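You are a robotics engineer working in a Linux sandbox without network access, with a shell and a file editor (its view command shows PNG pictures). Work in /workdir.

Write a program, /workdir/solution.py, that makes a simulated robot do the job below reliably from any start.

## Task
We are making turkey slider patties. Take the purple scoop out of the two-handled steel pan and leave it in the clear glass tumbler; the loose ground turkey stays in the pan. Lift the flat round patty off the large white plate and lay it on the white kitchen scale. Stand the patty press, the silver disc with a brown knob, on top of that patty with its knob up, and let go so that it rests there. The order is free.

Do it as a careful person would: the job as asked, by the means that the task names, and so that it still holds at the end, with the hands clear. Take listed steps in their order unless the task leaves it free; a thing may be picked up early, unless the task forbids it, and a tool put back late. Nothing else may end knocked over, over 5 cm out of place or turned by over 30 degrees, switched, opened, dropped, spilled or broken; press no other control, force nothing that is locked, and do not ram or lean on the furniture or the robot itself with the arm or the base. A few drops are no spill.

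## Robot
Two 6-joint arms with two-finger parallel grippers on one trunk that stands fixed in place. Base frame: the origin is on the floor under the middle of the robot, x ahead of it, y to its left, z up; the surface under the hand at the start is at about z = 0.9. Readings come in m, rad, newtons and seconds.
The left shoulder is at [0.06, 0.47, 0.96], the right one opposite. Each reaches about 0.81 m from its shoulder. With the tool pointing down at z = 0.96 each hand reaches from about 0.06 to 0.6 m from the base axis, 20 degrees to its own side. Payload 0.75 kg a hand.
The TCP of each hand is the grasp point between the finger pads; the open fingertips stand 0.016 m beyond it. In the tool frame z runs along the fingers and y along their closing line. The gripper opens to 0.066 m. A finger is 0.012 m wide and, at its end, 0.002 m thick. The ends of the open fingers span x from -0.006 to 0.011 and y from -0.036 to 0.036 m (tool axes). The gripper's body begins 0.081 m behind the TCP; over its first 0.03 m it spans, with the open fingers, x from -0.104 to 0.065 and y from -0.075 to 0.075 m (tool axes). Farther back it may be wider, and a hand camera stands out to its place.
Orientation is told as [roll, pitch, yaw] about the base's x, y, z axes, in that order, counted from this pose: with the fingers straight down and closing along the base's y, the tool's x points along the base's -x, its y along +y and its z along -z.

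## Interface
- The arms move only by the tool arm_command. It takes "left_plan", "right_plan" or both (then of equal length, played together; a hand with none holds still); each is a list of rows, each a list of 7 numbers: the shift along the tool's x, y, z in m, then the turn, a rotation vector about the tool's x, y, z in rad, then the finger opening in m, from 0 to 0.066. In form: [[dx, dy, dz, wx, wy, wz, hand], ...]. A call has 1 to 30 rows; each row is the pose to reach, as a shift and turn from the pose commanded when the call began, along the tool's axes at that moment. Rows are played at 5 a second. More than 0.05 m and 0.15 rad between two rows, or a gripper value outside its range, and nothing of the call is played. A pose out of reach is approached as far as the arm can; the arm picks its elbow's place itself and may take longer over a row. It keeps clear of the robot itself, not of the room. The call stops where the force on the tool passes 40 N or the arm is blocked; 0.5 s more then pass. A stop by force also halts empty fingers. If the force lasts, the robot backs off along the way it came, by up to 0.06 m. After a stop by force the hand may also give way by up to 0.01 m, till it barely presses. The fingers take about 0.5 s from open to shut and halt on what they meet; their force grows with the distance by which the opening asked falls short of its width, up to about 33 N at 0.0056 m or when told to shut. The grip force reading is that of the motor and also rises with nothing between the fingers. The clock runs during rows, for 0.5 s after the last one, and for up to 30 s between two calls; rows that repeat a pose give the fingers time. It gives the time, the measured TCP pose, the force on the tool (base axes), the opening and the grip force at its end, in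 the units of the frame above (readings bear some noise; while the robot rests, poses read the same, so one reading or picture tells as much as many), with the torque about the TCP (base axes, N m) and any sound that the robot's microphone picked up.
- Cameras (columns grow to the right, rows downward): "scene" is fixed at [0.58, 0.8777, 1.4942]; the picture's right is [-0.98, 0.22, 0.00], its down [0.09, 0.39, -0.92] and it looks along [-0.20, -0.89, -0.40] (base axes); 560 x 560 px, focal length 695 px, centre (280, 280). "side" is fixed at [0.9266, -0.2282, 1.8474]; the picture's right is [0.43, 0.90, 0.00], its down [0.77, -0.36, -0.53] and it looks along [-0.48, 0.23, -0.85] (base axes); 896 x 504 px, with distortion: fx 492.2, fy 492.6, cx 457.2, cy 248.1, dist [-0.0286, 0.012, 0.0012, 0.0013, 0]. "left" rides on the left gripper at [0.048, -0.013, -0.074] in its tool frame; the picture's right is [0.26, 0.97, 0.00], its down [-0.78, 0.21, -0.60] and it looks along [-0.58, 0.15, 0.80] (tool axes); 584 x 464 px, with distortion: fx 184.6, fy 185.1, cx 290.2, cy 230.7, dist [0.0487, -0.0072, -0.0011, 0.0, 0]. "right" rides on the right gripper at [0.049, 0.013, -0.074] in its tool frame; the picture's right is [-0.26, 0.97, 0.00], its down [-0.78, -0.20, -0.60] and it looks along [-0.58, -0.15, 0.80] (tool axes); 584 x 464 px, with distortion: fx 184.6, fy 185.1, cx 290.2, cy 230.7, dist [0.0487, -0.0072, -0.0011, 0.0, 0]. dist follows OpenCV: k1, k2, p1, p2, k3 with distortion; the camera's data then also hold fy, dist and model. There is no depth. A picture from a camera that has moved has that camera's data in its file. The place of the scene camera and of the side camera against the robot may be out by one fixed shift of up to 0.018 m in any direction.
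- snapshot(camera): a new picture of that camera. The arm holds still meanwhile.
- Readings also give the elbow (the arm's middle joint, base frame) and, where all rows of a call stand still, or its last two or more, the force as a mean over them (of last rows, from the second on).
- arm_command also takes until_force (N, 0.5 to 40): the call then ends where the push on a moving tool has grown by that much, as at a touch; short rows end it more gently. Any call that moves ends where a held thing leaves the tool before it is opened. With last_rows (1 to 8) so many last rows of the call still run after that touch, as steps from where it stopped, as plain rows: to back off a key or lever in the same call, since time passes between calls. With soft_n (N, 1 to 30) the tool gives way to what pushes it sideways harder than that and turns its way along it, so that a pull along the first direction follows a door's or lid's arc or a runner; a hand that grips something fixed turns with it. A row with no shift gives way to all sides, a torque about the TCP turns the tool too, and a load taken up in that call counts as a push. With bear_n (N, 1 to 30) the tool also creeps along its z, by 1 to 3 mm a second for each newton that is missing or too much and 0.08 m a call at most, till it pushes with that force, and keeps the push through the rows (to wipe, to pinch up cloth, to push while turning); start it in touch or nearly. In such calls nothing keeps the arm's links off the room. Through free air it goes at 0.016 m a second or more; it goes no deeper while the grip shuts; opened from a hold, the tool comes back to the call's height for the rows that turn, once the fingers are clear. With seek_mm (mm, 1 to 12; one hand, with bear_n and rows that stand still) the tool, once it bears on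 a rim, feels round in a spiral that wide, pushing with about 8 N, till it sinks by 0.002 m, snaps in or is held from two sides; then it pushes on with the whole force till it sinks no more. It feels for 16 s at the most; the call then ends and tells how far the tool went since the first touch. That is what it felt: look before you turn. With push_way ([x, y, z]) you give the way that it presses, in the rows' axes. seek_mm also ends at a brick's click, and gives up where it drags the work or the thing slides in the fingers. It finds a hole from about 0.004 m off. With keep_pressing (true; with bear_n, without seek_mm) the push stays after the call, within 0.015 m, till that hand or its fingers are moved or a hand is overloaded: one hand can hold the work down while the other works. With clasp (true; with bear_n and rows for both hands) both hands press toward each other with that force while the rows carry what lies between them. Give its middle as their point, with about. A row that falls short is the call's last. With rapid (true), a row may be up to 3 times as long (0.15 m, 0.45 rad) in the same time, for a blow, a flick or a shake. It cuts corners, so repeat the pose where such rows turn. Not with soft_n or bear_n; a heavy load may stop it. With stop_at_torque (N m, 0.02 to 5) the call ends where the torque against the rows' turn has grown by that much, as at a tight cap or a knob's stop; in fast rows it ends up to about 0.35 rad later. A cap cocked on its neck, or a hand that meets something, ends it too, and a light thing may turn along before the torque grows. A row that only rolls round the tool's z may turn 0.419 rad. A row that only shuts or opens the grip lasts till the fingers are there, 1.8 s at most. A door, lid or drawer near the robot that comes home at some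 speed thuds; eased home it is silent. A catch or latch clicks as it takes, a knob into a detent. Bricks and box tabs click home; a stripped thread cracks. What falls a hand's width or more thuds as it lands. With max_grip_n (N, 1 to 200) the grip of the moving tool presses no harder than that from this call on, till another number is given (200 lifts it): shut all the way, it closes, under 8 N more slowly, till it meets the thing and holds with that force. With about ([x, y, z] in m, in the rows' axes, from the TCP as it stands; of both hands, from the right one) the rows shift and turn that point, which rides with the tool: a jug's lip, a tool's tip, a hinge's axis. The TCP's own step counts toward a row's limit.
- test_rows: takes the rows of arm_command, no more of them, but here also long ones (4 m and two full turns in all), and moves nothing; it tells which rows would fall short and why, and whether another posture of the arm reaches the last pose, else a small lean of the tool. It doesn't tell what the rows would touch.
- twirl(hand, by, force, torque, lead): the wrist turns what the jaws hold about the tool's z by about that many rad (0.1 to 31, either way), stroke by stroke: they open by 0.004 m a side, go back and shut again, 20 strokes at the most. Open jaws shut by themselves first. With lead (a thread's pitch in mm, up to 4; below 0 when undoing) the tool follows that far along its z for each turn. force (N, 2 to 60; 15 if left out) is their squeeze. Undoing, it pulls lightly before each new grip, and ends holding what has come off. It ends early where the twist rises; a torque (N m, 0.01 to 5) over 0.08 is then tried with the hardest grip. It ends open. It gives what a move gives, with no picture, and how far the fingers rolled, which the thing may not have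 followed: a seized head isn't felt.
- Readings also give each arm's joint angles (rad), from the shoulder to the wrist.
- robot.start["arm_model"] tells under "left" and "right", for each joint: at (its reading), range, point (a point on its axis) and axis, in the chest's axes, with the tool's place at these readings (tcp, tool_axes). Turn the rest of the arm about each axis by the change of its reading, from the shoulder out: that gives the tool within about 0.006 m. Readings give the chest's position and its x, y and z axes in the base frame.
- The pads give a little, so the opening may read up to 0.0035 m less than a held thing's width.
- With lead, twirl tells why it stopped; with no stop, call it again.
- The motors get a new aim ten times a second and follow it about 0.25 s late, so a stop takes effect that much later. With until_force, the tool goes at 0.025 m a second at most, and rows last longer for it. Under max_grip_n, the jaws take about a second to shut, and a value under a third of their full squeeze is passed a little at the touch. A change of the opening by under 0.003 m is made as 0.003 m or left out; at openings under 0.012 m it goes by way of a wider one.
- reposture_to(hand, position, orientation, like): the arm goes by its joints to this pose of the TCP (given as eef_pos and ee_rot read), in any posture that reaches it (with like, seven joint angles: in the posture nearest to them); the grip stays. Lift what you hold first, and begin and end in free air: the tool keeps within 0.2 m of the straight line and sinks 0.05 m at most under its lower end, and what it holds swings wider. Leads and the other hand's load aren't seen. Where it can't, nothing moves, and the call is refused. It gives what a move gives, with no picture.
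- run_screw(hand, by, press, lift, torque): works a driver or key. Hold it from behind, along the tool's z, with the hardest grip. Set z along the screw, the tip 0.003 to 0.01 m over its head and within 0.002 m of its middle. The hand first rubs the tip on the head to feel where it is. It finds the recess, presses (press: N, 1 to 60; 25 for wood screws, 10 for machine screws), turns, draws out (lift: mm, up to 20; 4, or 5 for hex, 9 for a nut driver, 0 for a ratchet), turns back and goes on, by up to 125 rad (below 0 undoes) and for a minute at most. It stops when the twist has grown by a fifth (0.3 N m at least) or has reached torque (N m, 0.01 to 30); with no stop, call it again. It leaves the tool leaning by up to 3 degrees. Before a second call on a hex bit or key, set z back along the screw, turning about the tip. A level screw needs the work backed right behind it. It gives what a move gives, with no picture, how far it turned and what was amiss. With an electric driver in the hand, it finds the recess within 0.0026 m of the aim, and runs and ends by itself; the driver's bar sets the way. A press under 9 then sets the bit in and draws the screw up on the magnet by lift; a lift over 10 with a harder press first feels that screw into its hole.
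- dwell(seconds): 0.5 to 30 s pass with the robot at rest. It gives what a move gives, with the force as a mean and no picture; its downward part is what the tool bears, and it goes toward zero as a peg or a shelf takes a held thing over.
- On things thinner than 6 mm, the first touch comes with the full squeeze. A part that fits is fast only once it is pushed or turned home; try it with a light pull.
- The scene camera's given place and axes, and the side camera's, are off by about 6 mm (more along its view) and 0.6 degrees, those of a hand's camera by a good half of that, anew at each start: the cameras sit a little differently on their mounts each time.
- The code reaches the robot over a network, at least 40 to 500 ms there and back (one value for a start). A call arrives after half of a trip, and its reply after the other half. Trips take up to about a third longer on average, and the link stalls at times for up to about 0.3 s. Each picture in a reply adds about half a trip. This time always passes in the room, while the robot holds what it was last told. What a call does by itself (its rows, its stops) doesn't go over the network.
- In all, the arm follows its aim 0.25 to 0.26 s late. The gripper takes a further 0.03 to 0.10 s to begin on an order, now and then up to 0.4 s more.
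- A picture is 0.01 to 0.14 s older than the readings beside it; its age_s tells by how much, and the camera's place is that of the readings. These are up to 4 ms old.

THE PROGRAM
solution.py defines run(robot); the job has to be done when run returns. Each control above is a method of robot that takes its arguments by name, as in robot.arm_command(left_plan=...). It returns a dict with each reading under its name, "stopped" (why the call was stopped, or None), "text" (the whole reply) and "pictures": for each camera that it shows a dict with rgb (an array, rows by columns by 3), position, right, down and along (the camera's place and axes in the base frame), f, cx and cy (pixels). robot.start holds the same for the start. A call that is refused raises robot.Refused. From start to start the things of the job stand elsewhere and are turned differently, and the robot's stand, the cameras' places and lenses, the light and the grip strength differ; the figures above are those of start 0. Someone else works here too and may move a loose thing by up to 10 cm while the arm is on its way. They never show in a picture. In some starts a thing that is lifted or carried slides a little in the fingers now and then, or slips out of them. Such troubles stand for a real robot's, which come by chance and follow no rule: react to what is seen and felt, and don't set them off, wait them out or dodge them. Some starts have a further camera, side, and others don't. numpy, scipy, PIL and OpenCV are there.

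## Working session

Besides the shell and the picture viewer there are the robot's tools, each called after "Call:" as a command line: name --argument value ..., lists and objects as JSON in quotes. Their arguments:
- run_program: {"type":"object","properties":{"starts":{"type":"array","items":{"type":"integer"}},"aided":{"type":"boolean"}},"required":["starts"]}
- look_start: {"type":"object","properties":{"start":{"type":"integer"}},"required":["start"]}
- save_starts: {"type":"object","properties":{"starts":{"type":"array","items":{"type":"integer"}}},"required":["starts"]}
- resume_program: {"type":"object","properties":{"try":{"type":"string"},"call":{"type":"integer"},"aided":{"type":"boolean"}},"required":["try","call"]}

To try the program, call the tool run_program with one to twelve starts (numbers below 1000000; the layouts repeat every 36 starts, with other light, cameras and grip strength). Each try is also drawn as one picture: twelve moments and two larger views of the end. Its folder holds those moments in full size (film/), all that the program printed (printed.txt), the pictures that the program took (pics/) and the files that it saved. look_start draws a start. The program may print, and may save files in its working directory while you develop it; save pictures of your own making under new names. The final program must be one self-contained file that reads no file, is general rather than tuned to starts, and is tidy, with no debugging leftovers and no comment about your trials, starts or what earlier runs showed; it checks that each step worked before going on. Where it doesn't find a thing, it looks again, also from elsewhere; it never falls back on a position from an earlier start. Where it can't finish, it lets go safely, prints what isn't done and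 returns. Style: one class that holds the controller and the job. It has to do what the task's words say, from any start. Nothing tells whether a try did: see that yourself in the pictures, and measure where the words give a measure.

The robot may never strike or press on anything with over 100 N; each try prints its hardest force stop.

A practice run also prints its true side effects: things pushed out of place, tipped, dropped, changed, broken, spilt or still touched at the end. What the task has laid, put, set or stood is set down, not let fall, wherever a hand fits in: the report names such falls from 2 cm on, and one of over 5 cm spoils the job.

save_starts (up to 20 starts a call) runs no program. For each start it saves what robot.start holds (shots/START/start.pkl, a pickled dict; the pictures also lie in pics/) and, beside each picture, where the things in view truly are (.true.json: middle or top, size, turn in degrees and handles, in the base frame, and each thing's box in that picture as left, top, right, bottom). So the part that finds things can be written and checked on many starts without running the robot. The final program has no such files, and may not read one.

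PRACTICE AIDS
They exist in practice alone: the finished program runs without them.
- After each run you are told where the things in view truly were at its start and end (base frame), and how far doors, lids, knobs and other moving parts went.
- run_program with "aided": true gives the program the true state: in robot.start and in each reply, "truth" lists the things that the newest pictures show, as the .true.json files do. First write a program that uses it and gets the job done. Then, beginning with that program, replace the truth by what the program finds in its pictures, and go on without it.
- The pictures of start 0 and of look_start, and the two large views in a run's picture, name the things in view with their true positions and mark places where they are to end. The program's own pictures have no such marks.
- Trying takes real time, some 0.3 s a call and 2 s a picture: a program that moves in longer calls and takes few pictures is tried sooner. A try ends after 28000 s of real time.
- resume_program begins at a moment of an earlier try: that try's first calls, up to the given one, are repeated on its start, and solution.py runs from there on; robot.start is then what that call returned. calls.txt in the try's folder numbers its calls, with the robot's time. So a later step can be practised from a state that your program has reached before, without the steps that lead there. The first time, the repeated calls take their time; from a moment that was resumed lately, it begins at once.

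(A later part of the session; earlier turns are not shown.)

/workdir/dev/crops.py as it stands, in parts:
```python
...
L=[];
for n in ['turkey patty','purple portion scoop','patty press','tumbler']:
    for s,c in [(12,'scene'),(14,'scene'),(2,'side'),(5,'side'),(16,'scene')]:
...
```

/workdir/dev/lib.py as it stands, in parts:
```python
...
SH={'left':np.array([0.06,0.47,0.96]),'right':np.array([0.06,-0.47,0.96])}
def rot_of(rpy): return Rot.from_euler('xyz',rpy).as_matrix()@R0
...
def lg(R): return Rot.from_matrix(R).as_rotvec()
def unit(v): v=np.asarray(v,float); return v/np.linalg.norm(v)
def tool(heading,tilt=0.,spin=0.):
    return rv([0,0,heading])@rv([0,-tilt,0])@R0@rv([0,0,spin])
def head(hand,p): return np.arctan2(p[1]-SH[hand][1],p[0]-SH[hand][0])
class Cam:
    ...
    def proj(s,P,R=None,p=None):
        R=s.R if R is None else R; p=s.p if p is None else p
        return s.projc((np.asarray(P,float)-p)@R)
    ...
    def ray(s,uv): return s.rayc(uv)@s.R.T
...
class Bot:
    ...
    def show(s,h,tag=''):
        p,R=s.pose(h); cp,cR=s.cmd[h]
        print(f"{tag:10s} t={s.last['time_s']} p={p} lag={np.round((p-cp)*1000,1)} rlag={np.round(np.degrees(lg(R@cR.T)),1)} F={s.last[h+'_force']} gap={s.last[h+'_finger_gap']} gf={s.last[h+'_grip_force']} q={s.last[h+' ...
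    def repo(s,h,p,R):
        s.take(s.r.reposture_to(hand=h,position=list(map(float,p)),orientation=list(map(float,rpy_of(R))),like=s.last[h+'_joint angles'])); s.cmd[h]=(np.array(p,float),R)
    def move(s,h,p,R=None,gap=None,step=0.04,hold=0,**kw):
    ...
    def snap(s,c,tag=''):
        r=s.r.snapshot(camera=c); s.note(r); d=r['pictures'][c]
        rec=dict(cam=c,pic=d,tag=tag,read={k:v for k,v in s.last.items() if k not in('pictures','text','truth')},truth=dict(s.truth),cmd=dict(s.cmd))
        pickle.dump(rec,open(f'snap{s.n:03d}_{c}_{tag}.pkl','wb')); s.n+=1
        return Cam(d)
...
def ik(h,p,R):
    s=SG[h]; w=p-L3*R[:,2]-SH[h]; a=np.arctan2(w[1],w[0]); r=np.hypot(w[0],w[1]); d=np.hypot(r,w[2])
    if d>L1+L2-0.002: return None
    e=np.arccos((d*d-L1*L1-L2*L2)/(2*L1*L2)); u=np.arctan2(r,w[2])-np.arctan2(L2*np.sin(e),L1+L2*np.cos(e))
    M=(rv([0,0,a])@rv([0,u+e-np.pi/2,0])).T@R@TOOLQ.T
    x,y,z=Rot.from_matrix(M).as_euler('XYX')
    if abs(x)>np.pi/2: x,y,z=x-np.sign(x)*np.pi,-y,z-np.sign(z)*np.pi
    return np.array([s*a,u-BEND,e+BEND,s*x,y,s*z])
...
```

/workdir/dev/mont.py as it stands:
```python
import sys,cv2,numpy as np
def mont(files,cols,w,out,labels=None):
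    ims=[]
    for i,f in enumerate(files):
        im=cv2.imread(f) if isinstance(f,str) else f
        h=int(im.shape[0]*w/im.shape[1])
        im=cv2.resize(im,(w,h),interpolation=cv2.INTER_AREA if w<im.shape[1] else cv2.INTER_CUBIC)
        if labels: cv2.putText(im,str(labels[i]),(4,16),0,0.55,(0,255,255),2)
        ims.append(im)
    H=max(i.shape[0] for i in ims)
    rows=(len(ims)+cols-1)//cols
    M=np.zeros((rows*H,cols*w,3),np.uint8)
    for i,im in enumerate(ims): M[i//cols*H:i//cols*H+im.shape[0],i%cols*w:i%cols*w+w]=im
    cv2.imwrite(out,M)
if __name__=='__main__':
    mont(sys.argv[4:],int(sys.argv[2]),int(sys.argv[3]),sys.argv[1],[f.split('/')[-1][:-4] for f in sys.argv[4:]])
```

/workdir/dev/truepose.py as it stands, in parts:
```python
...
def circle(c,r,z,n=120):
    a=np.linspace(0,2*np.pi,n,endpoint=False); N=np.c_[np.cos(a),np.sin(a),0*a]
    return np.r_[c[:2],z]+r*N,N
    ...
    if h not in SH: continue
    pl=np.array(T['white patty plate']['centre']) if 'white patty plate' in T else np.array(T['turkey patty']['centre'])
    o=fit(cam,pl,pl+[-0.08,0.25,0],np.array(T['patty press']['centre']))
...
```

```bash
cd /workdir; python3 -c "
import pickle,numpy as np
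np.set_printoptions(precision=1,suppress=True,linewidth=200)
A=pickle.load(open('runs/005_start1/fric.pkl','rb'));B=pickle.load(open('runs/005_start3/fric.pkl','rb'))
for i,(a,b) in enumerate(zip(A,B)):
    if a['tag']=='repo': q0=a['qc']
    f=lambda v:' '.join('%6.1f'%x for x in v)
    print(a['tag'][:4],'%5.1f'%a['t'],'%4.0f'%((a['qc']-q0)[0]*1e3),'|',f((a['qp']-a['qc'])*1e3),'|',f((b['qp']-b['qc'])*1e3),'|',f(a['F']))
"
```

```text
repo   2.8    0 |    3.5   39.5   -4.6    0.1    7.2    3.1 |    3.5    5.3   -5.0    0.1    9.7    6.1 |   19.5    3.3    6.3
dwel   6.4    0 |    2.4   35.7   -0.3    0.1    2.6    2.0 |    2.1    6.0   -1.2    0.1    7.2    6.7 |   15.8    3.5    3.3
dwel  10.1    0 |    1.8   34.5    0.7    0.1    2.8    1.4 |    1.6    7.3    0.1    0.1    6.6    6.2 |   12.3    2.4    2.8
dwel  13.7    0 |    1.4   33.0    1.7    0.0    2.3    1.0 |    1.1    7.9    1.3    0.1    6.8    5.7 |   10.3    2.8    1.7
step  14.5    8 |   -1.3   25.2    9.8   -5.8   -6.0   -1.7 |   -3.3    2.3    9.8   -3.9   -1.1   -1.7 |    4.4   -0.6   -3.3
step  15.3   16 |   -3.6   16.6   17.5   -1.5   -7.2   -3.9 |   -0.9    2.6   14.6   -6.5   -5.3    0.8 |   -4.2   -0.8   -6.2
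step  16.1   24 |   -0.8    9.3   14.6   -6.9   -1.3   -0.9 |   -2.9    2.0   14.9   -4.2   -6.3   -1.0 |  -12.0   -4.1   -7.8
step  17.0   32 |   -0.8    0.3   15.7   -5.5   -3.9    1.5 |   -1.3    3.7   14.1   -6.7   -6.5   -1.2 |  -16.0   -4.7   -7.4
step  17.8   40 |    0.1    2.7   12.6   -4.6    1.3    3.1 |   -4.4    4.1   13.2   -3.0   -4.7   -1.6 |  -16.2   -3.8   -8.6
step  18.6   48 |   -0.4   -2.2   18.5   -3.1   -7.5    2.8 |    0.0    5.2   13.5   -9.0   -5.5    1.1 |  -15.5   -4.7   -6.5
step  19.4   40 |    6.6   11.8    4.8    2.8    2.5    7.9 |    4.5   12.7    6.7    0.6   -2.2    5.5 |    0.2    1.5    1.4
step  20.2   32 |    6.2   19.6    1.9    3.0   -0.8    6.8 |    3.4   21.2   -2.0   -1.9    4.7    6.0 |   10.4    3.6    5.4
step  21.1   24 |    7.8   27.5    2.3    0.7    0.5    7.9 |    3.9   29.1   -3.9    1.6    6.1    6.2 |   14.8    2.8    6.2
step  21.9   16 |    2.9   34.2    1.0    4.0    4.4    2.8 |    7.0   36.5   -1.6   -0.7    4.7    7.8 |   17.3    3.4    5.6
step  22.7    8 |    3.7   37.5    1.1    2.5    2.3    1.4 |    4.5   40.0   -5.9    2.7    8.8    5.2 |   18.9    3.4    5.2
step  23.5   -0 |    4.6   39.3   -4.7    2.1    7.4    2.2 |    2.1   38.7   -3.9    5.2    7.2    3.7 |   19.5    4.1    6.4
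step  24.4   -8 |    1.8   36.3   -0.8    4.7    4.4   -0.6 |    3.9   35.5   -2.8    3.0    3.2    6.6 |   18.6    3.3    5.5
step  25.2  -16 |    6.5   40.1   -5.5   -0.3    9.1    4.3 |    0.8   32.3    1.6    5.7    3.0    2.6 |   18.8    4.7    5.8
step  26.0  -24 |    0.9   35.4    2.1    6.6    3.1   -1.1 |    1.7   34.4   -0.7    6.7    3.9    3.7 |   17.9    4.0    5.8
step  26.9  -32 |    5.8   37.1   -1.1    0.8    2.1    3.4 |    4.7   34.2   -0.2    0.8    6.2    7.2 |   18.0    3.3    5.8
step  27.7  -24 |   -0.9   28.9    7.5   -6.2   -6.2   -2.3 |   -2.7   26.4    7.1   -3.2   -1.1    0.6 |   14.2    1.4    2.1
step  28.5  -16 |   -1.8   20.0   16.6   -5.2  -11.0   -4.6 |   -7.0   16.7   16.6   -0.2   -7.6   -4.0 |    0.6   -0.6   -4.1
step  29.3   -8 |   -4.8   12.2   20.5    0.7   -7.9   -9.0 |   -5.6    8.9   11.9   -3.1   -2.9   -2.9 |   -9.4   -2.4   -9.3
step  30.1   -0 |   -3.9    4.3   19.4   -4.1   -6.7   -6.2 |   -5.9    2.5   15.7   -0.1   -6.2   -4.3 |  -13.2   -2.6   -7.5
step  31.0    8 |   -4.3   -0.9   19.0   -2.9   -7.2   -4.7 |   -2.8    1.1   15.7   -3.9   -5.9   -1.3 |  -16.1   -4.2   -8.0
step  31.8   16 |   -2.3    0.1   18.2   -6.6   -6.5   -2.6 |   -2.0    1.7   13.8   -8.6   -5.5   -0.3 |  -16.6   -3.4   -7.8
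osc  32.6   64 |   -4.6    0.4   18.8   -5.0   -4.8    0.2 |   -2.3   10.0    5.5   -5.0   -2.0    0.8 |  -16.2   -4.1   -8.0
osc  33.6  -64 |    5.6   35.0    2.0    6.4    0.6    6.9 |    8.3   39.2  -11.8    2.3   11.8    5.2 |   18.2    2.0    4.7
osc  34.7   48 |   -5.7   -7.1   22.3   -1.8   -6.0   -8.3 |   -6.6   -3.0   24.7   -3.4  -10.6   -3.5 |  -16.1   -3.5   -8.0
osc  35.7  -40 |    4.4   36.1   -8.0    5.1    8.8    5.2 |    7.1   31.0   -0.6    1.9   10.3    5.9 |   18.5    3.8    5.5
osc  36.8   32 |   -3.9   -2.2   14.2   -4.8    0.4   -5.5 |   -1.0    0.7   16.1   -7.5   -3.6    1.2 |  -15.3   -4.2   -7.9
osc  37.6  -24 |    4.2   38.0   -3.6    6.5   12.2    2.0 |    4.0   35.4   -1.9    4.8    2.2    6.0 |   18.3    3.7    5.5
osc  38.5   16 |    1.2   -2.5   18.6   -6.6   -6.3   -1.1 |   -3.2    0.3   19.3   -3.6   -9.8   -1.6 |  -16.5   -4.5   -7.1
osc  39.3   -8 |    5.5   25.9   -4.6    3.9    7.7    5.1 |    2.6   25.1   -4.2    5.9    8.1    4.2 |   10.2    2.7    5.5
osc  40.1   -0 |   -0.4   16.2    4.6   -2.0   -1.8   -0.8 |   -2.0   16.1    5.0   -2.0   -0.2   -2.4 |   -0.5   -0.8   -0.7
repo  42.0    0 |    2.8    5.9   10.9    3.3   16.2   -0.0 |    2.8    4.1   16.9    3.3    8.0   -0.1 |  -17.1    4.8   -4.5
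dwel  45.6    0 |    2.5    7.8    8.9   -4.8    2.4    3.0 |    2.2    5.9   12.7    1.5    5.3    2.2 |   -3.5    0.3    1.5
dwel  49.2    0 |    2.1    8.3    9.4   -4.3    1.3    2.3 |    2.0    6.7   10.9    0.2    4.4    3.1 |   -3.2    0.3    1.9
dwel  52.8    0 |    2.3    7.6   10.7   -5.4    0.6    4.5 |    1.2    7.8    9.0    1.1    5.2    1.9 |   -3.5    1.7    0.4
step  53.6    8 |   -3.1    7.7    6.9   -6.5    6.3    1.8 |   -2.0    5.6   16.1   -5.8   -2.8    2.6 |  -19.5    3.3   -7.4
step  54.5   16 |   -3.5    1.0   14.8   -1.0   -1.1   -8.6 |   -4.1    5.0   17.9    0.5   -5.5   -3.7 |  -12.6    2.8   -3.1
step  55.3   24 |   -2.6    6.3   13.5   -6.1   -0.2    4.4 |   -5.2    5.1   15.5    4.9   -3.0   -6.0 |  -19.9    3.2   -8.1
step  56.1   32 |   -3.9    2.9   18.7   -0.1   -4.1   -2.3 |   -2.4    4.2   16.3   -5.0   -3.0    2.5 |  -20.1    3.4   -7.1
step  56.9   40 |   -0.3    0.5   22.0   -8.0   -8.5    7.1 |   -3.6    3.8   19.7   -1.2   -6.1   -6.1 |  -20.3    4.0   -6.4
step  57.8   48 |   -2.9    3.8   15.3   -5.5    2.4    1.9 |    0.4    6.1   15.3   -8.4   -2.2    7.4 |  -19.9    3.3   -7.1
step  58.7   40 |    0.2   12.7    5.2    7.3   10.5   -3.3 |    5.2   16.4    2.1   -0.5    9.5    7.3 |   -0.9    0.8    1.9
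step  59.5   32 |    4.7   20.0    1.8   -6.5    5.5    6.5 |    1.5   23.3   -3.7    3.4   13.5   -0.7 |    1.8   -0.4    1.7
step  60.3   24 |    0.9   27.7   -1.8    5.8    7.7   -7.6 |    3.0   31.2   -4.1    0.8    8.0    3.7 |   14.4   -1.0    4.9
step  61.1   16 |    1.3   35.9   -2.1    3.6    6.4   -0.4 |    0.6   38.6   -1.5    3.3    8.2   -2.4 |   17.6   -3.6    6.1
step  62.0    8 |    3.5   42.2    4.7   -3.8    1.9    5.1 |    2.8   44.8   -1.8    6.8    9.7   -0.9 |   22.9   -4.0    4.2
step  62.8    0 |    1.3   45.7    1.2    6.4    6.1   -4.1 |    4.4   43.5    1.7   -2.3    2.8    4.8 |   20.7   -3.6    3.1
step  63.6   -8 |    2.0   42.6    4.3    3.5    4.1    1.8 |    1.2   44.7   -2.3    2.4    8.5   -1.1 |   22.8   -4.2    4.7
step  64.5  -16 |    3.5   44.3    4.3   -0.6   -1.2    3.8 |    0.5   45.0   -2.1    4.9    8.5   -2.7 |   22.2   -4.1    3.7
step  65.4  -24 |    2.2   45.6   -0.8    0.1    6.8    2.2 |    3.6   42.9    0.9    4.7    4.9    1.4 |   22.0   -5.3    4.8
step  66.3  -32 |    0.3   43.4    3.4    1.7    1.4   -0.4 |    2.6   41.4    2.6    7.2    4.5   -3.5 |   19.6   -4.5    2.8
step  67.1  -24 |   -1.5   35.1   10.9   -4.6   -4.0   -0.8 |   -5.3   33.1   10.6    2.0    0.3   -8.8 |    7.0   -1.9   -3.4
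step  67.9  -16 |    0.4   27.4   16.4  -11.7   -3.6    7.9 |   -1.9   25.7   12.4   -5.0    2.2    4.1 |   -5.1   -0.4   -7.0
step  68.9   -8 |   -2.7   18.8   13.1   -4.6    2.9    1.0 |   -5.2   16.5   18.0    4.5   -4.8   -9.0 |   -6.1    0.1   -2.5
step  69.7    0 |   -5.7   10.7   13.3    3.0    0.0   -9.8 |   -2.9    8.8   15.5   -8.8   -2.3    3.9 |  -16.5    3.6   -7.9
step  70.7    8 |   -2.0    3.7   15.8   -7.8   -1.6    3.4 |   -3.5    5.4   15.8   -0.8   -2.3    0.2 |  -17.4    2.8   -7.2
step  71.6   16 |   -2.9    6.2   11.1   -5.6    4.4   -3.2 |   -3.9    2.5   19.7   -1.7   -4.6   -5.1 |  -20.0    3.6   -6.6
osc  72.4   64 |   -5.0   10.1    8.5   -3.3   -2.0   -2.8 |   -3.2    5.4   19.4   -4.9   -5.5   -5.8 |  -20.2    2.8   -7.3
osc  73.6  -64 |    2.7   48.8   -8.2    1.0   10.4    4.4 |    8.8   49.0   -5.1   -7.2    8.7   16.0 |   21.1   -5.8    4.9
osc  74.8   48 |   -1.6    0.5   23.8   -6.3  -10.5   -1.0 |   -2.9    7.7   12.6   -7.3   -0.8   -5.2 |  -20.3    3.1   -7.5
osc  75.8  -40 |    5.6   40.9   -0.9    1.9    9.4    6.9 |    0.5   44.3   -1.0    9.2    4.8   -4.0 |   21.6   -5.0    5.9
osc  76.9   32 |   -0.2   -3.2   25.6   -7.5   -3.8    3.3 |   -6.9    7.4   18.4   -3.6   -9.9   -5.8 |  -18.8    3.3   -6.5
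osc  77.9  -24 |    3.2   46.5   -2.1    7.5    9.5   -0.1 |   -0.1   44.7   -4.0    5.4   11.2    2.8 |   23.1   -5.2    5.2
osc  78.7   16 |   -0.2    5.7   17.1  -10.5   -3.2    2.4 |   -7.2    9.5   12.5   -2.8   -5.3   -9.6 |  -18.6    3.9   -7.1
osc  79.6   -8 |    5.2   28.7   -0.6    1.6    6.9    8.8 |   -1.5   34.1  -10.4    7.7   11.3   -1.6 |   14.5   -2.7    5.4
osc  80.4    0 |   -1.2   21.5    7.8   -6.4    1.7    2.4 |   -6.4   25.2   -2.0   -5.1    2.7   -2.6 |    2.0   -1.1   -1.3
```

```bash
cd /workdir; cat > solution.py <<'E'
import sys; sys.path.insert(0,'/workdir/dev')
from lib import *
def run(robot):
    sys.stdout=open('log.txt','w',buffering=1)
    b=Bot(robot)
    for c in ('scene','side'): b.snap(c,'s')
    pat=np.array(b.truth['turkey patty']['centre']); sc=pat+[-0.08,0.25,0]
    s=np.array(b.truth['purple portion scoop']['centre'])
    b.repo('left',[0.3,0.55,1.2],tool(0))
    def go(h,p,R,tag):
        q=ik(h,np.array(p),R)
        if q is None or abs(q[4])>2.15 or abs(q[5])>3 or q[2]<0.35: print('skip',tag,q); return
        b.repo(h,p,R); b.show(h,tag); b.snap(h,tag)
    def views(h,t,n,seed):
        g=np.random.default_rng(seed); k=0
        while k<n:
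            p=np.r_[t[:2]+g.uniform(-0.15,0.15,2),g.uniform(1.1,1.17)]
            R=tool(head(h,p)+g.uniform(-1.2,1.2),g.uniform(0,1.0),g.uniform(-2.9,2.9))
            q=ik(h,p,R)
            if q is None or not 0.45<q[4]<2.1 or abs(q[5])>2.9 or q[2]<0.45: continue
            d=R.T@(t-(p+R@[0.049,0,-0.074])); ang=np.degrees(np.arctan2(d[0],d[2]))
            if not -25<ang<-5 or abs(d[1]/d[2])>0.4 or np.linalg.norm(d)>0.42: continue
            go(h,p,R,'cal'); k+=1
    h='right'
    go(h,[pat[0]-0.1,pat[1],1.15],tool(0),'cal')
    views(h,sc,12,1)
    p=np.r_[pat[:2]+[-0.02,0],0.99]
    go(h,p,tool(head(h,p),-0.4),'f')
    for g in (0.066,0.044,0.022,0.0):
        b.move(h,*b.cmd[h],gap=g,hold=3); b.show(h,'gap'); b.snap(h,f'gap{int(g*1000)}')
    b.move(h,p+[0,0,0.15],tool(head(h,p),0.2),gap=0.066)
    for dx,dy,z,tl,sp,yw in [(-0.15,-0.2,1.15,0.5,0,0.5),(-0.05,-0.2,1.15,0.7,1.2,0),(-0.1,0.05,1.17,1.0,-1.5,0),(-0.03,-0.03,1.17,1.0,2.9,0),(-0.12,-0.12,1.1,1.0,0,0)]:
        p=np.r_[s[:2]+[dx,dy],z]; go(h,p,tool(head(h,p)+yw,tl,sp),'scoop')
    b.repo(h,[0.3,-0.5,1.2],tool(0))
    h='left'
    views(h,sc,10,2)
    for dx,dy,z,tl,sp,yw in [(-0.15,0.15,1.15,1.1,2.9,0),(-0.2,0.2,1.15,0.7,0,0)]:
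        p=np.r_[s[:2]+[dx,dy],z]; go(h,p,tool(head(h,p)+yw,tl,sp),'scoop')
E
```

```text
(no output)
```

Call:
run_program --starts '[6,30]' --aided true

```text
start 6: the program ran to its end; ended at 111 s after 71 calls; force stops 0; side effects: none; picture: runs/006_start6/film.png
truly, at the start (base frame, m): purple portion scoop middle [0.654, -0.023, 0.984], turned 45.0 degrees; tumbler middle [0.502, 0.279, 0.946], turned -112.0 degrees; turkey patty middle [0.45, -0.28, 0.915]; kitchen scale pan top [0.37, -0.012, 0.918], turned 0.0 degrees; patty press middle [0.299, 0.247, 0.937], turned -69.0 degrees; white patty plate middle [0.45, -0.28, 0.912], turned -90.0 degrees; kitchen scale tare button middle [0.425, -0.116, 0.919], slid to -0.0 (shut 0.0, open 0.002)
truly, at the end (base frame, m): purple portion scoop middle [0.654, -0.023, 0.984], turned 45.0 degrees; tumbler middle [0.502, 0.279, 0.946], turned -112.0 degrees; turkey patty middle [0.45, -0.28, 0.915]; kitchen scale pan top [0.37, -0.012, 0.918], turned 0.0 degrees; patty press middle [0.299, 0.247, 0.937], turned -69.0 degrees; ground turkey scrap middle [0.665, 0.106, 0.935]; kitchen scale middle [0.37, -0.03, 0.909], turned 0.0 degrees; ground turkey lump middle [0.669, 0.06, 0.934]; ground turkey scrap middle [0.694, 0.113, 0.923]; ground turkey lump middle [0.711, 0.091, 0.927]; ground turkey lump middle [0.714, 0.031, 0.941]; ground turkey lump middle [0.736, 0.056, 0.94]; kitchen scale tare button middle [0.425, -0.116, 0.919], slid to -0.0 (shut 0.0, open 0.002); steel mixing pan middle [0.751, 0.05, 0.969], turned -90.0 degrees; ground turkey lump middle [0.755, 0.088, 0.934]; ground turkey lump middle [0.741, 0.002, 0.942]
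truly, parts that move: kitchen scale tare button slides from 0 (shut) to 2 (open) mm: -0 at the start, -0 to -0 on the way, -0 at the end

start 30: the program ran to its end; ended at 96 s after 71 calls; force stops 0; side effects: none; picture: runs/006_start30/film.png
truly, at the start (base frame, m): purple portion scoop middle [0.654, 0.027, 0.984], turned 45.0 degrees; tumbler middle [0.496, 0.299, 0.946], turned -9.0 degrees; turkey patty middle [0.45, -0.23, 0.915]; kitchen scale pan top [0.37, 0.038, 0.918], turned 0.0 degrees; patty press middle [0.296, 0.251, 0.937], turned 6.0 degrees; kitchen scale middle [0.37, 0.02, 0.909], turned 0.0 degrees; kitchen scale tare button middle [0.425, -0.066, 0.919], slid to -0.0 (shut 0.0, open 0.002); white patty plate middle [0.45, -0.23, 0.912], turned -90.0 degrees
truly, at the end (base frame, m): purple portion scoop middle [0.654, 0.027, 0.984], turned 45.0 degrees; tumbler middle [0.496, 0.299, 0.946], turned -9.0 degrees; turkey patty middle [0.45, -0.23, 0.915]; kitchen scale pan top [0.37, 0.038, 0.918], turned 0.0 degrees; patty press middle [0.296, 0.251, 0.937], turned 6.0 degrees; ground turkey scrap middle [0.665, 0.156, 0.935]; kitchen scale middle [0.37, 0.02, 0.909], turned 0.0 degrees; ground turkey lump middle [0.669, 0.11, 0.934]; ground turkey scrap middle [0.694, 0.163, 0.923]; ground turkey lump middle [0.711, 0.141, 0.927]; parsley leaf middle [0.732, 0.188, 0.92], turned -90.0 degrees; ground turkey lump middle [0.714, 0.081, 0.941]; kitchen scale tare button middle [0.425, -0.066, 0.919], slid to -0.0 (shut 0.0, open 0.002); ground turkey lump middle [0.736, 0.106, 0.94]; steel mixing pan middle [0.751, 0.1, 0.969], turned -90.0 degrees; ground turkey lump middle [0.755, 0.138, 0.934]
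truly, parts that move: kitchen scale tare button slides from 0 (shut) to 2 (open) mm: -0 at the start, -0 to -0 on the way, -0 at the end
```

```bash
cd /workdir; ls runs; grep -h "skip\|STOP" runs/006*/log.txt; cat > dev/snaps.py <<'E'
import sys,glob,pickle; sys.path.insert(0,'dev')
from mont import *
F=[f for a in sys.argv[4:] for f in sorted(glob.glob(a))]
I=[pickle.load(open(f,'rb'))['pic']['rgb'][...,::-1].copy() for f in F]
mont(I,int(sys.argv[2]),int(sys.argv[3]),sys.argv[1],[f.split('/')[-1][4:-4] for f in F])
E
python3 dev/snaps.py /tmp/a.png 4 480 'runs/006_start6/snap*gap*' 'runs/006_start6/snap*scoop*'
```

```text
003_start0
004_start0
004_start5
004_start7
005_start1
005_start3
006_start30
006_start6
skip scoop None
skip scoop None
skip scoop None
skip scoop None
```

View /tmp/a.png

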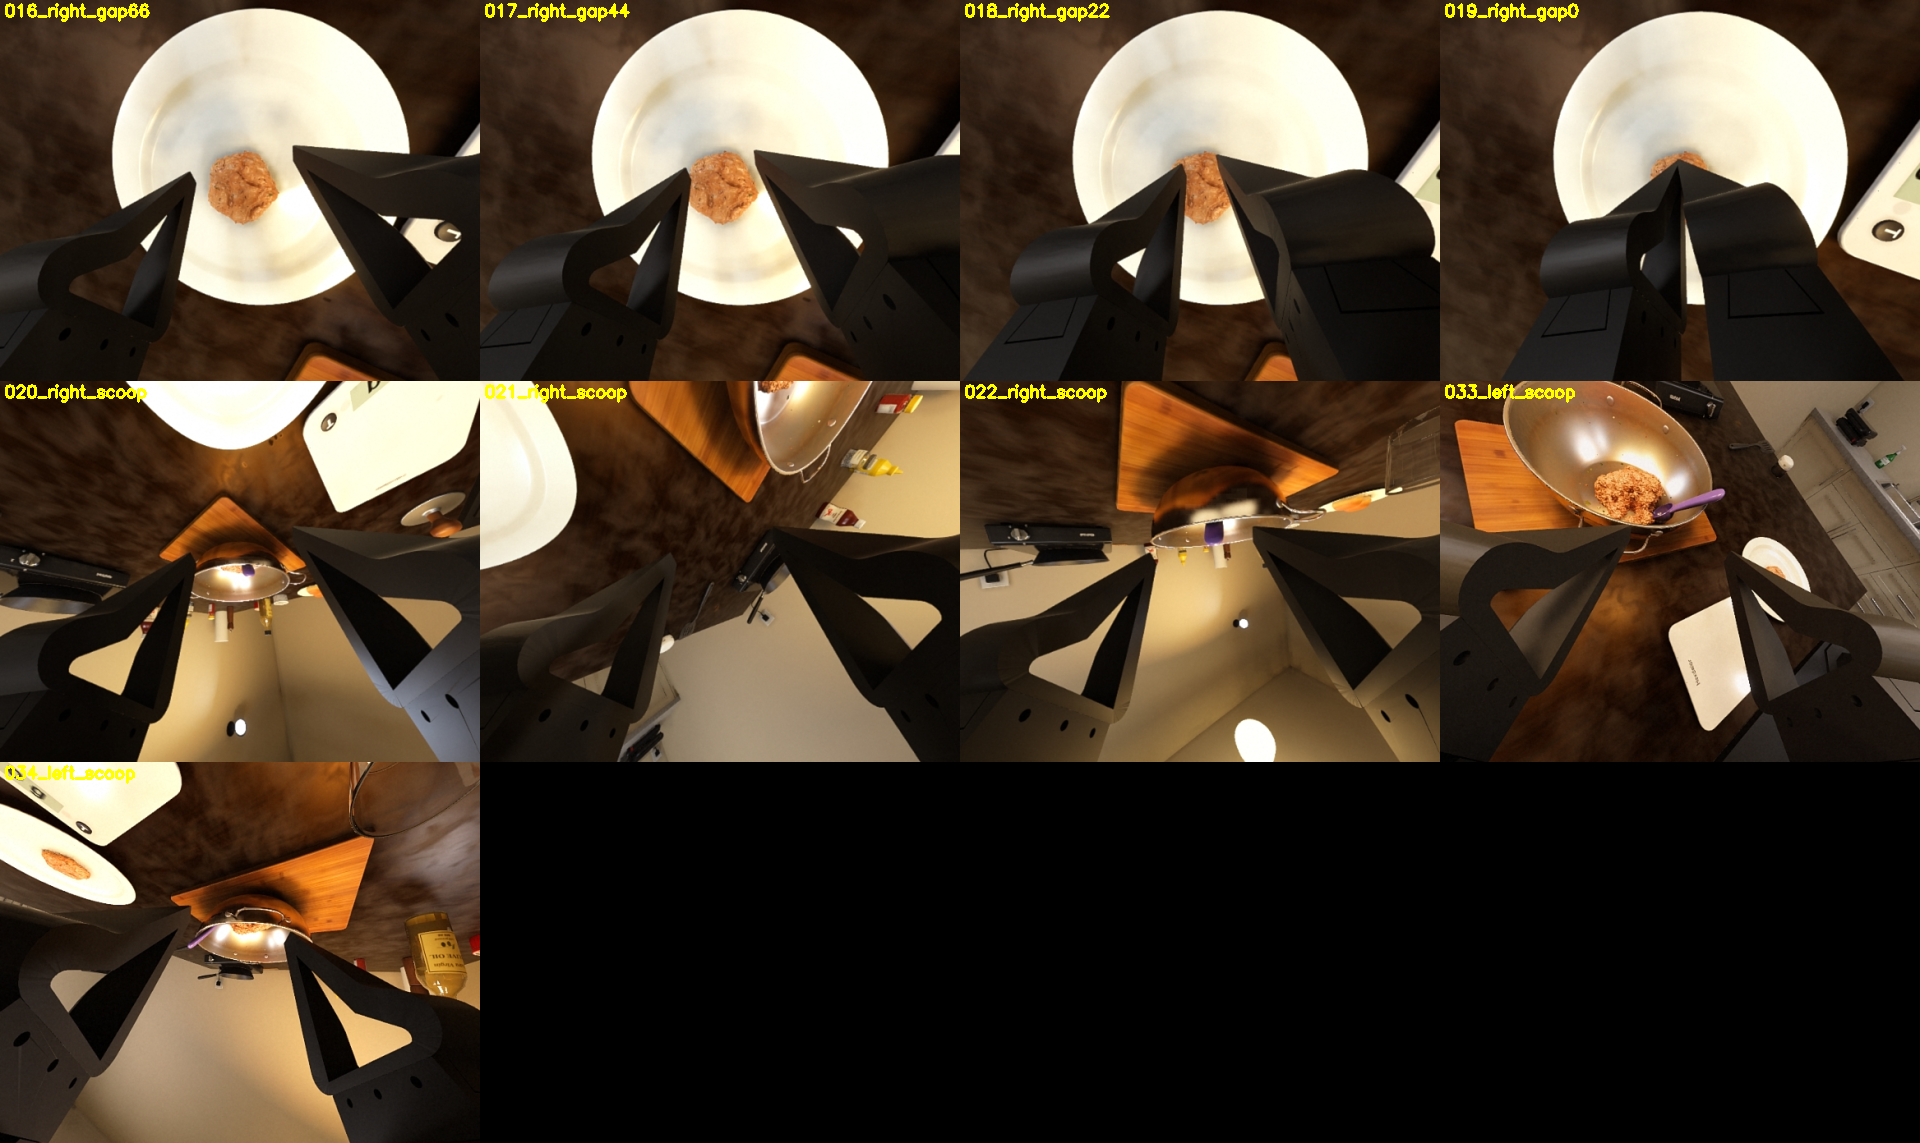

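```bash
cd /workdir; python3 -c "
import sys,glob,pickle; sys.path.insert(0,'dev')
from mont import *
from lib import *
L=[]
for f in ['runs/006_start6/snap016*','runs/006_start6/snap018*']:
    r=pickle.load(open(glob.glob(f)[0],'rb')); c=Cam(r['pic']); im=(255*(c.rgb[...,::-1]/255.)**0.6).astype(np.uint8)
    im=cv2.resize(im,None,fx=3,fy=3,interpolation=cv2.INTER_CUBIC)
    p=np.array(r['read']['right_eef_pos']);R=rot_of(r['read']['right_ee_rot']); g=r['read']['right_finger_gap']; print(g,R.T@(c.p-p))
    for s in(-1,1):
      for x in(-0.006,0.011):
        u=(c.proj(p+R@[x,s*(g/2+0.001),0.016])+0.5)*3-0.5; cv2.circle(im,(int(u[0]),int(u[1])),3,(0,0,255),-1)
    im=im[420:]
    for x in range(0,584,50): cv2.putText(im,str(x),(x*3,14),0,0.5,(0,255,0),1); cv2.line(im,(x*3,0),(x*3,8),(0,255,0))
    for y in range(150,464,50): cv2.putText(im,str(y),(0,y*3-420),0,0.5,(0,255,0),1)
    L.append(im)
cv2.imwrite('/tmp/a.png',np.vstack(L))
"
```

```text
0.0659 [ 0.04885445  0.0113184  -0.07482437]
0.0219 [ 0.04902454  0.01116886 -0.07425323]
```

View /tmp/a.png

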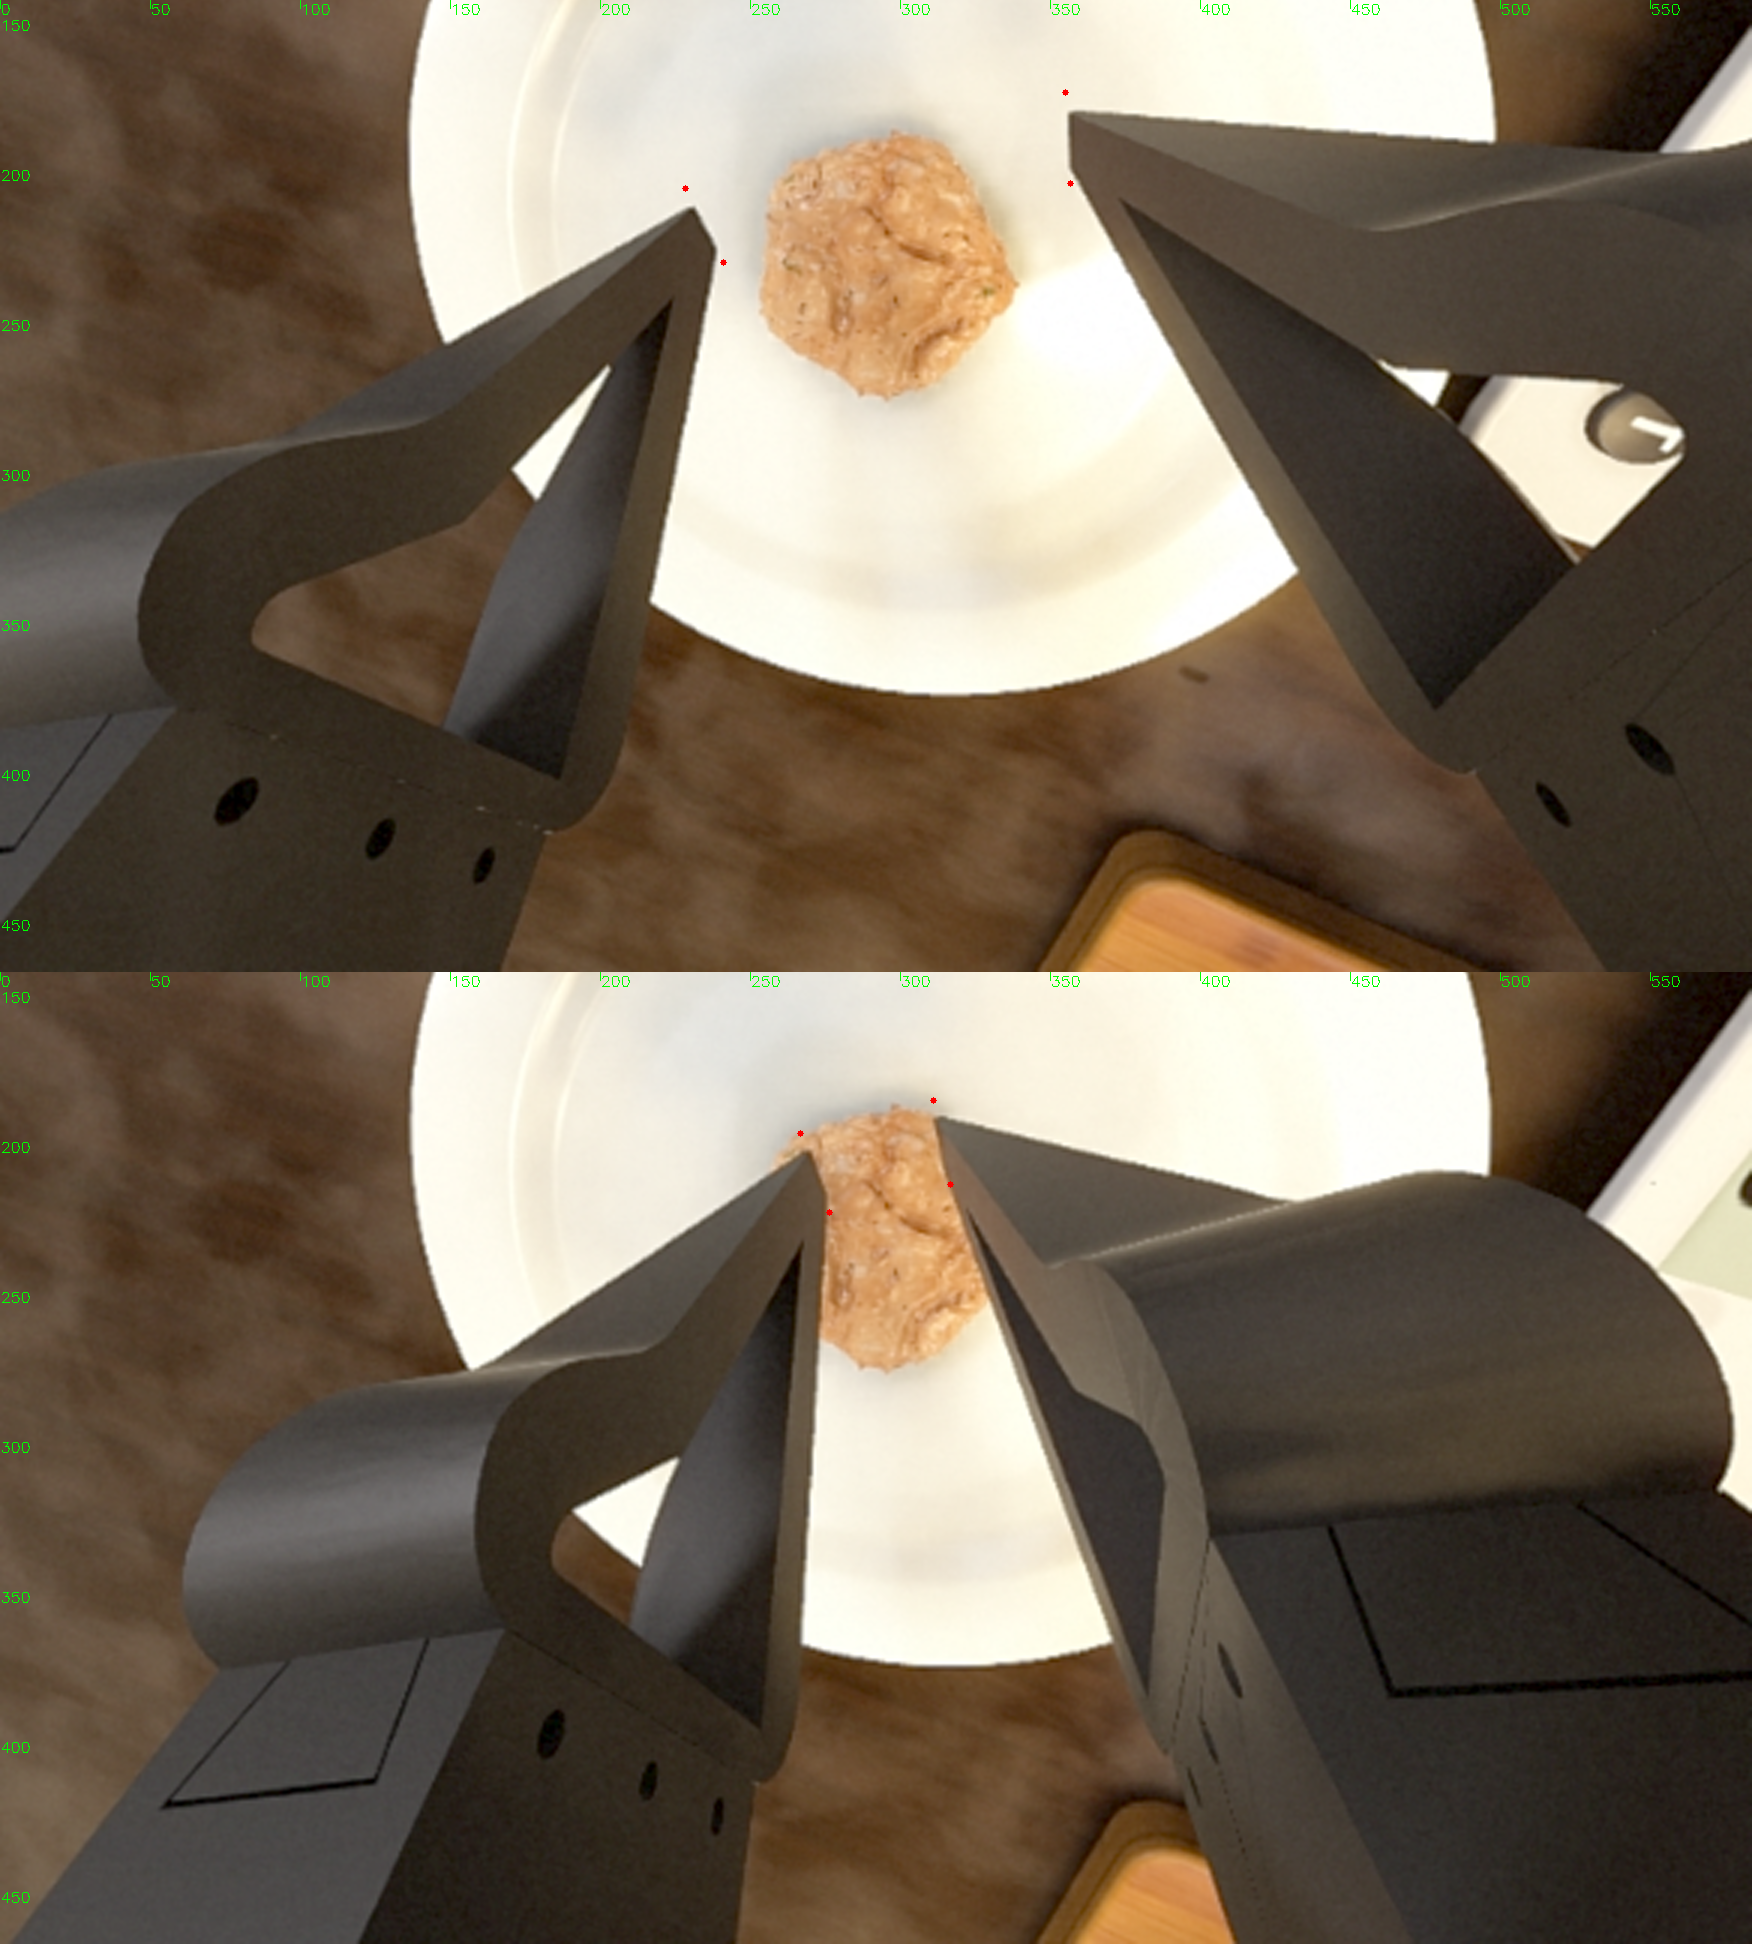

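```bash
cd /workdir; python3 -c "
import sys,glob,pickle; sys.path.insert(0,'dev')
from mont import *
a=cv2.imread('shots/15/pics/000_scene.png');b=cv2.imread('shots/18/pics/000_scene.png');c=cv2.imread('shots/14/pics/000_scene.png');d=cv2.imread('shots/12/pics/000_scene.png')
mont([a[280:500,60:360],b[260:480,260:560],c[260:480,100:400],d[260:480,260:560]],2,900,'/tmp/a.png')
"
```

```text
(no output)
```

View /tmp/a.png

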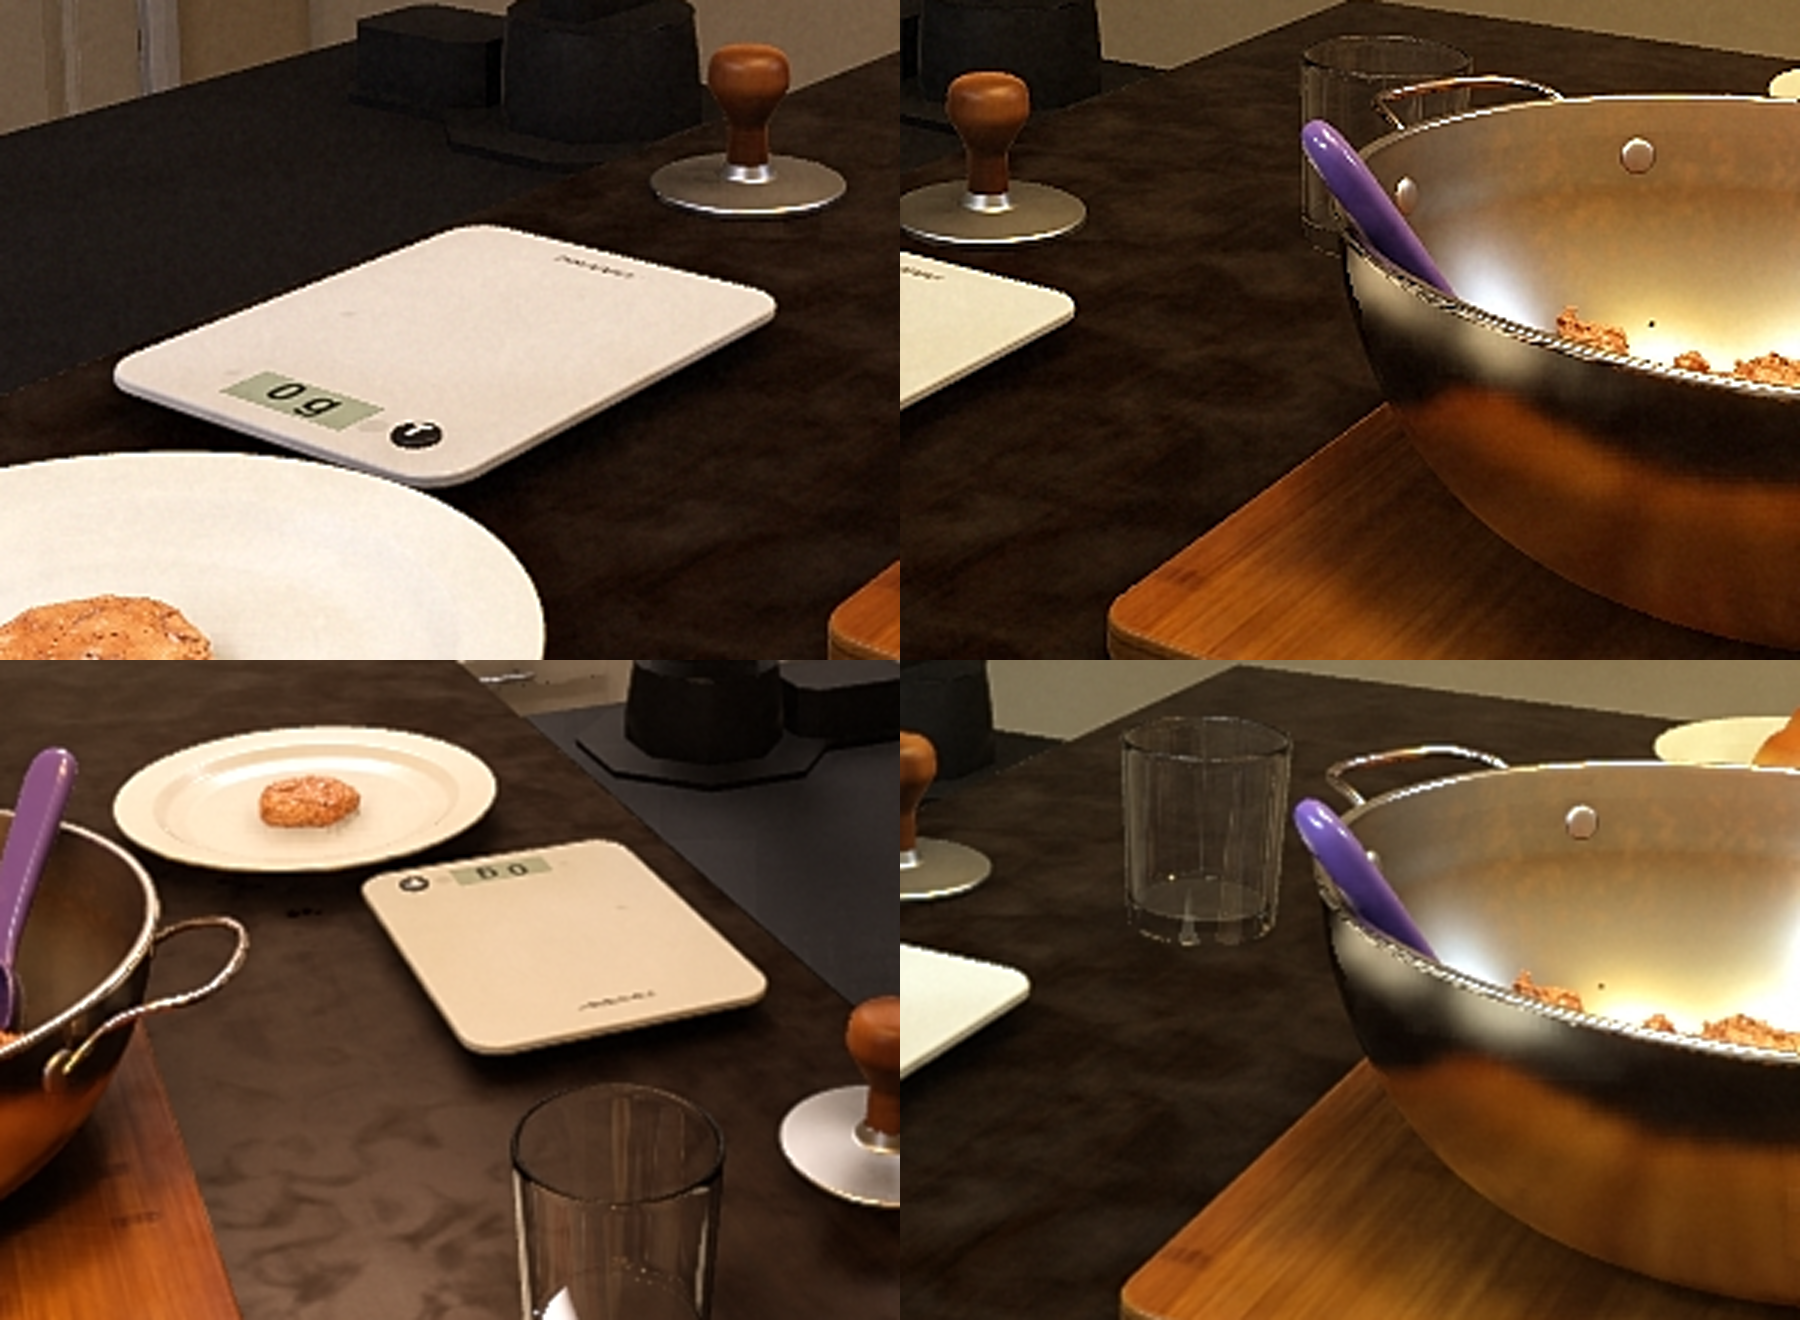

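```bash
cd /workdir; cat > dev/tri.py <<'E'
import sys,glob,pickle; sys.path.insert(0,'dev')
from lib import *
np.set_printoptions(precision=4,suppress=True)
r=pickle.load(open(glob.glob('runs/006_start6/snap018*')[0],'rb')); c=Cam(r['pic'])
p=np.array(r['read']['right_eef_pos']);R=rot_of(r['read']['right_ee_rot'])
o=R.T@(c.p-p)
def tri(u1,u2,s):
    A=np.zeros((3,3));b=np.zeros(3)
    for u,g in((u1,0.066),(u2,0.022)):
        d=unit(R.T@c.ray(np.array(u,float))); M=np.eye(3)-np.outer(d,d); A+=M; b+=M@(o-[0,s*g/2,0])
    return np.linalg.solve(A,b)*[1,s,1]
print('A-',tri((230.7,208.7),(269,199.3),-1),'B-',tri((238.3,223),(275,213),-1))
print('A+',tri((356.3,177),(311.7,188),1))
print('inner base-',tri((184,417),(254,410),-1),'+',tri((491,397),(390,400),1))
print('bulge side',tri((46,345),(158,333),-1),'knee',tri((143,279),(220,266),-1),tri((458,216),(348,237),1),'base outer',tri((57,376),(167,359),-1))
print('far knee',tri((95,286),(158,273),-1),tri((553,191),(430,216),1))
# mounts as given over the starts
for h in SH:
    M=[]
    for s in range(40):
        d=pickle.load(open(f'shots/{s}/start.pkl','rb')); c=Cam(d['pictures'][h]); p=np.array(d[h+'_eef_pos']);R=rot_of(d[h+'_ee_rot'])
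        M.append(np.r_[R.T@(c.p-p),lg(R.T@c.R),c.K[0,0],c.K[0,2],c.K[1,2],c.dist[:2],c.rgb.shape[:2]])
    print(h,np.mean(M,0),'\n',np.std(M,0))
E
python3 dev/tri.py
```

```text
A- [0.0083 0.0002 0.0142] B- [-0.0002 -0.0006  0.0128]
A+ [0.0086 0.0008 0.0143]
inner base- [-0.0187  0.0064 -0.0611] + [-0.0193  0.0084 -0.0606]
bulge side [ 0.0246  0.0061 -0.0592] knee [ 0.0198  0.004  -0.0416] [ 0.0198  0.0062 -0.0409] base outer [ 0.0192  0.0071 -0.0614]
far knee [ 0.0165  0.0278 -0.0361] [ 0.0186  0.025  -0.0377]
left [  0.0486  -0.0129  -0.0735  -0.5434  -0.4186   1.2641 184.6    290.2
 230.7      0.0487  -0.0072 464.     584.    ] 
 [0.0003 0.0002 0.0002 0.0012 0.0013 0.0009 0.     0.     0.     0.
 0.     0.     0.    ]
right [  0.0485   0.0129  -0.0746  -0.4479  -0.5822   1.7589 184.6    290.2
 230.7      0.0487  -0.0072 464.     584.    ] 
 [0.0013 0.0011 0.0002 0.0013 0.0013 0.0009 0.     0.     0.     0.
 0.     0.     0.    ]
```

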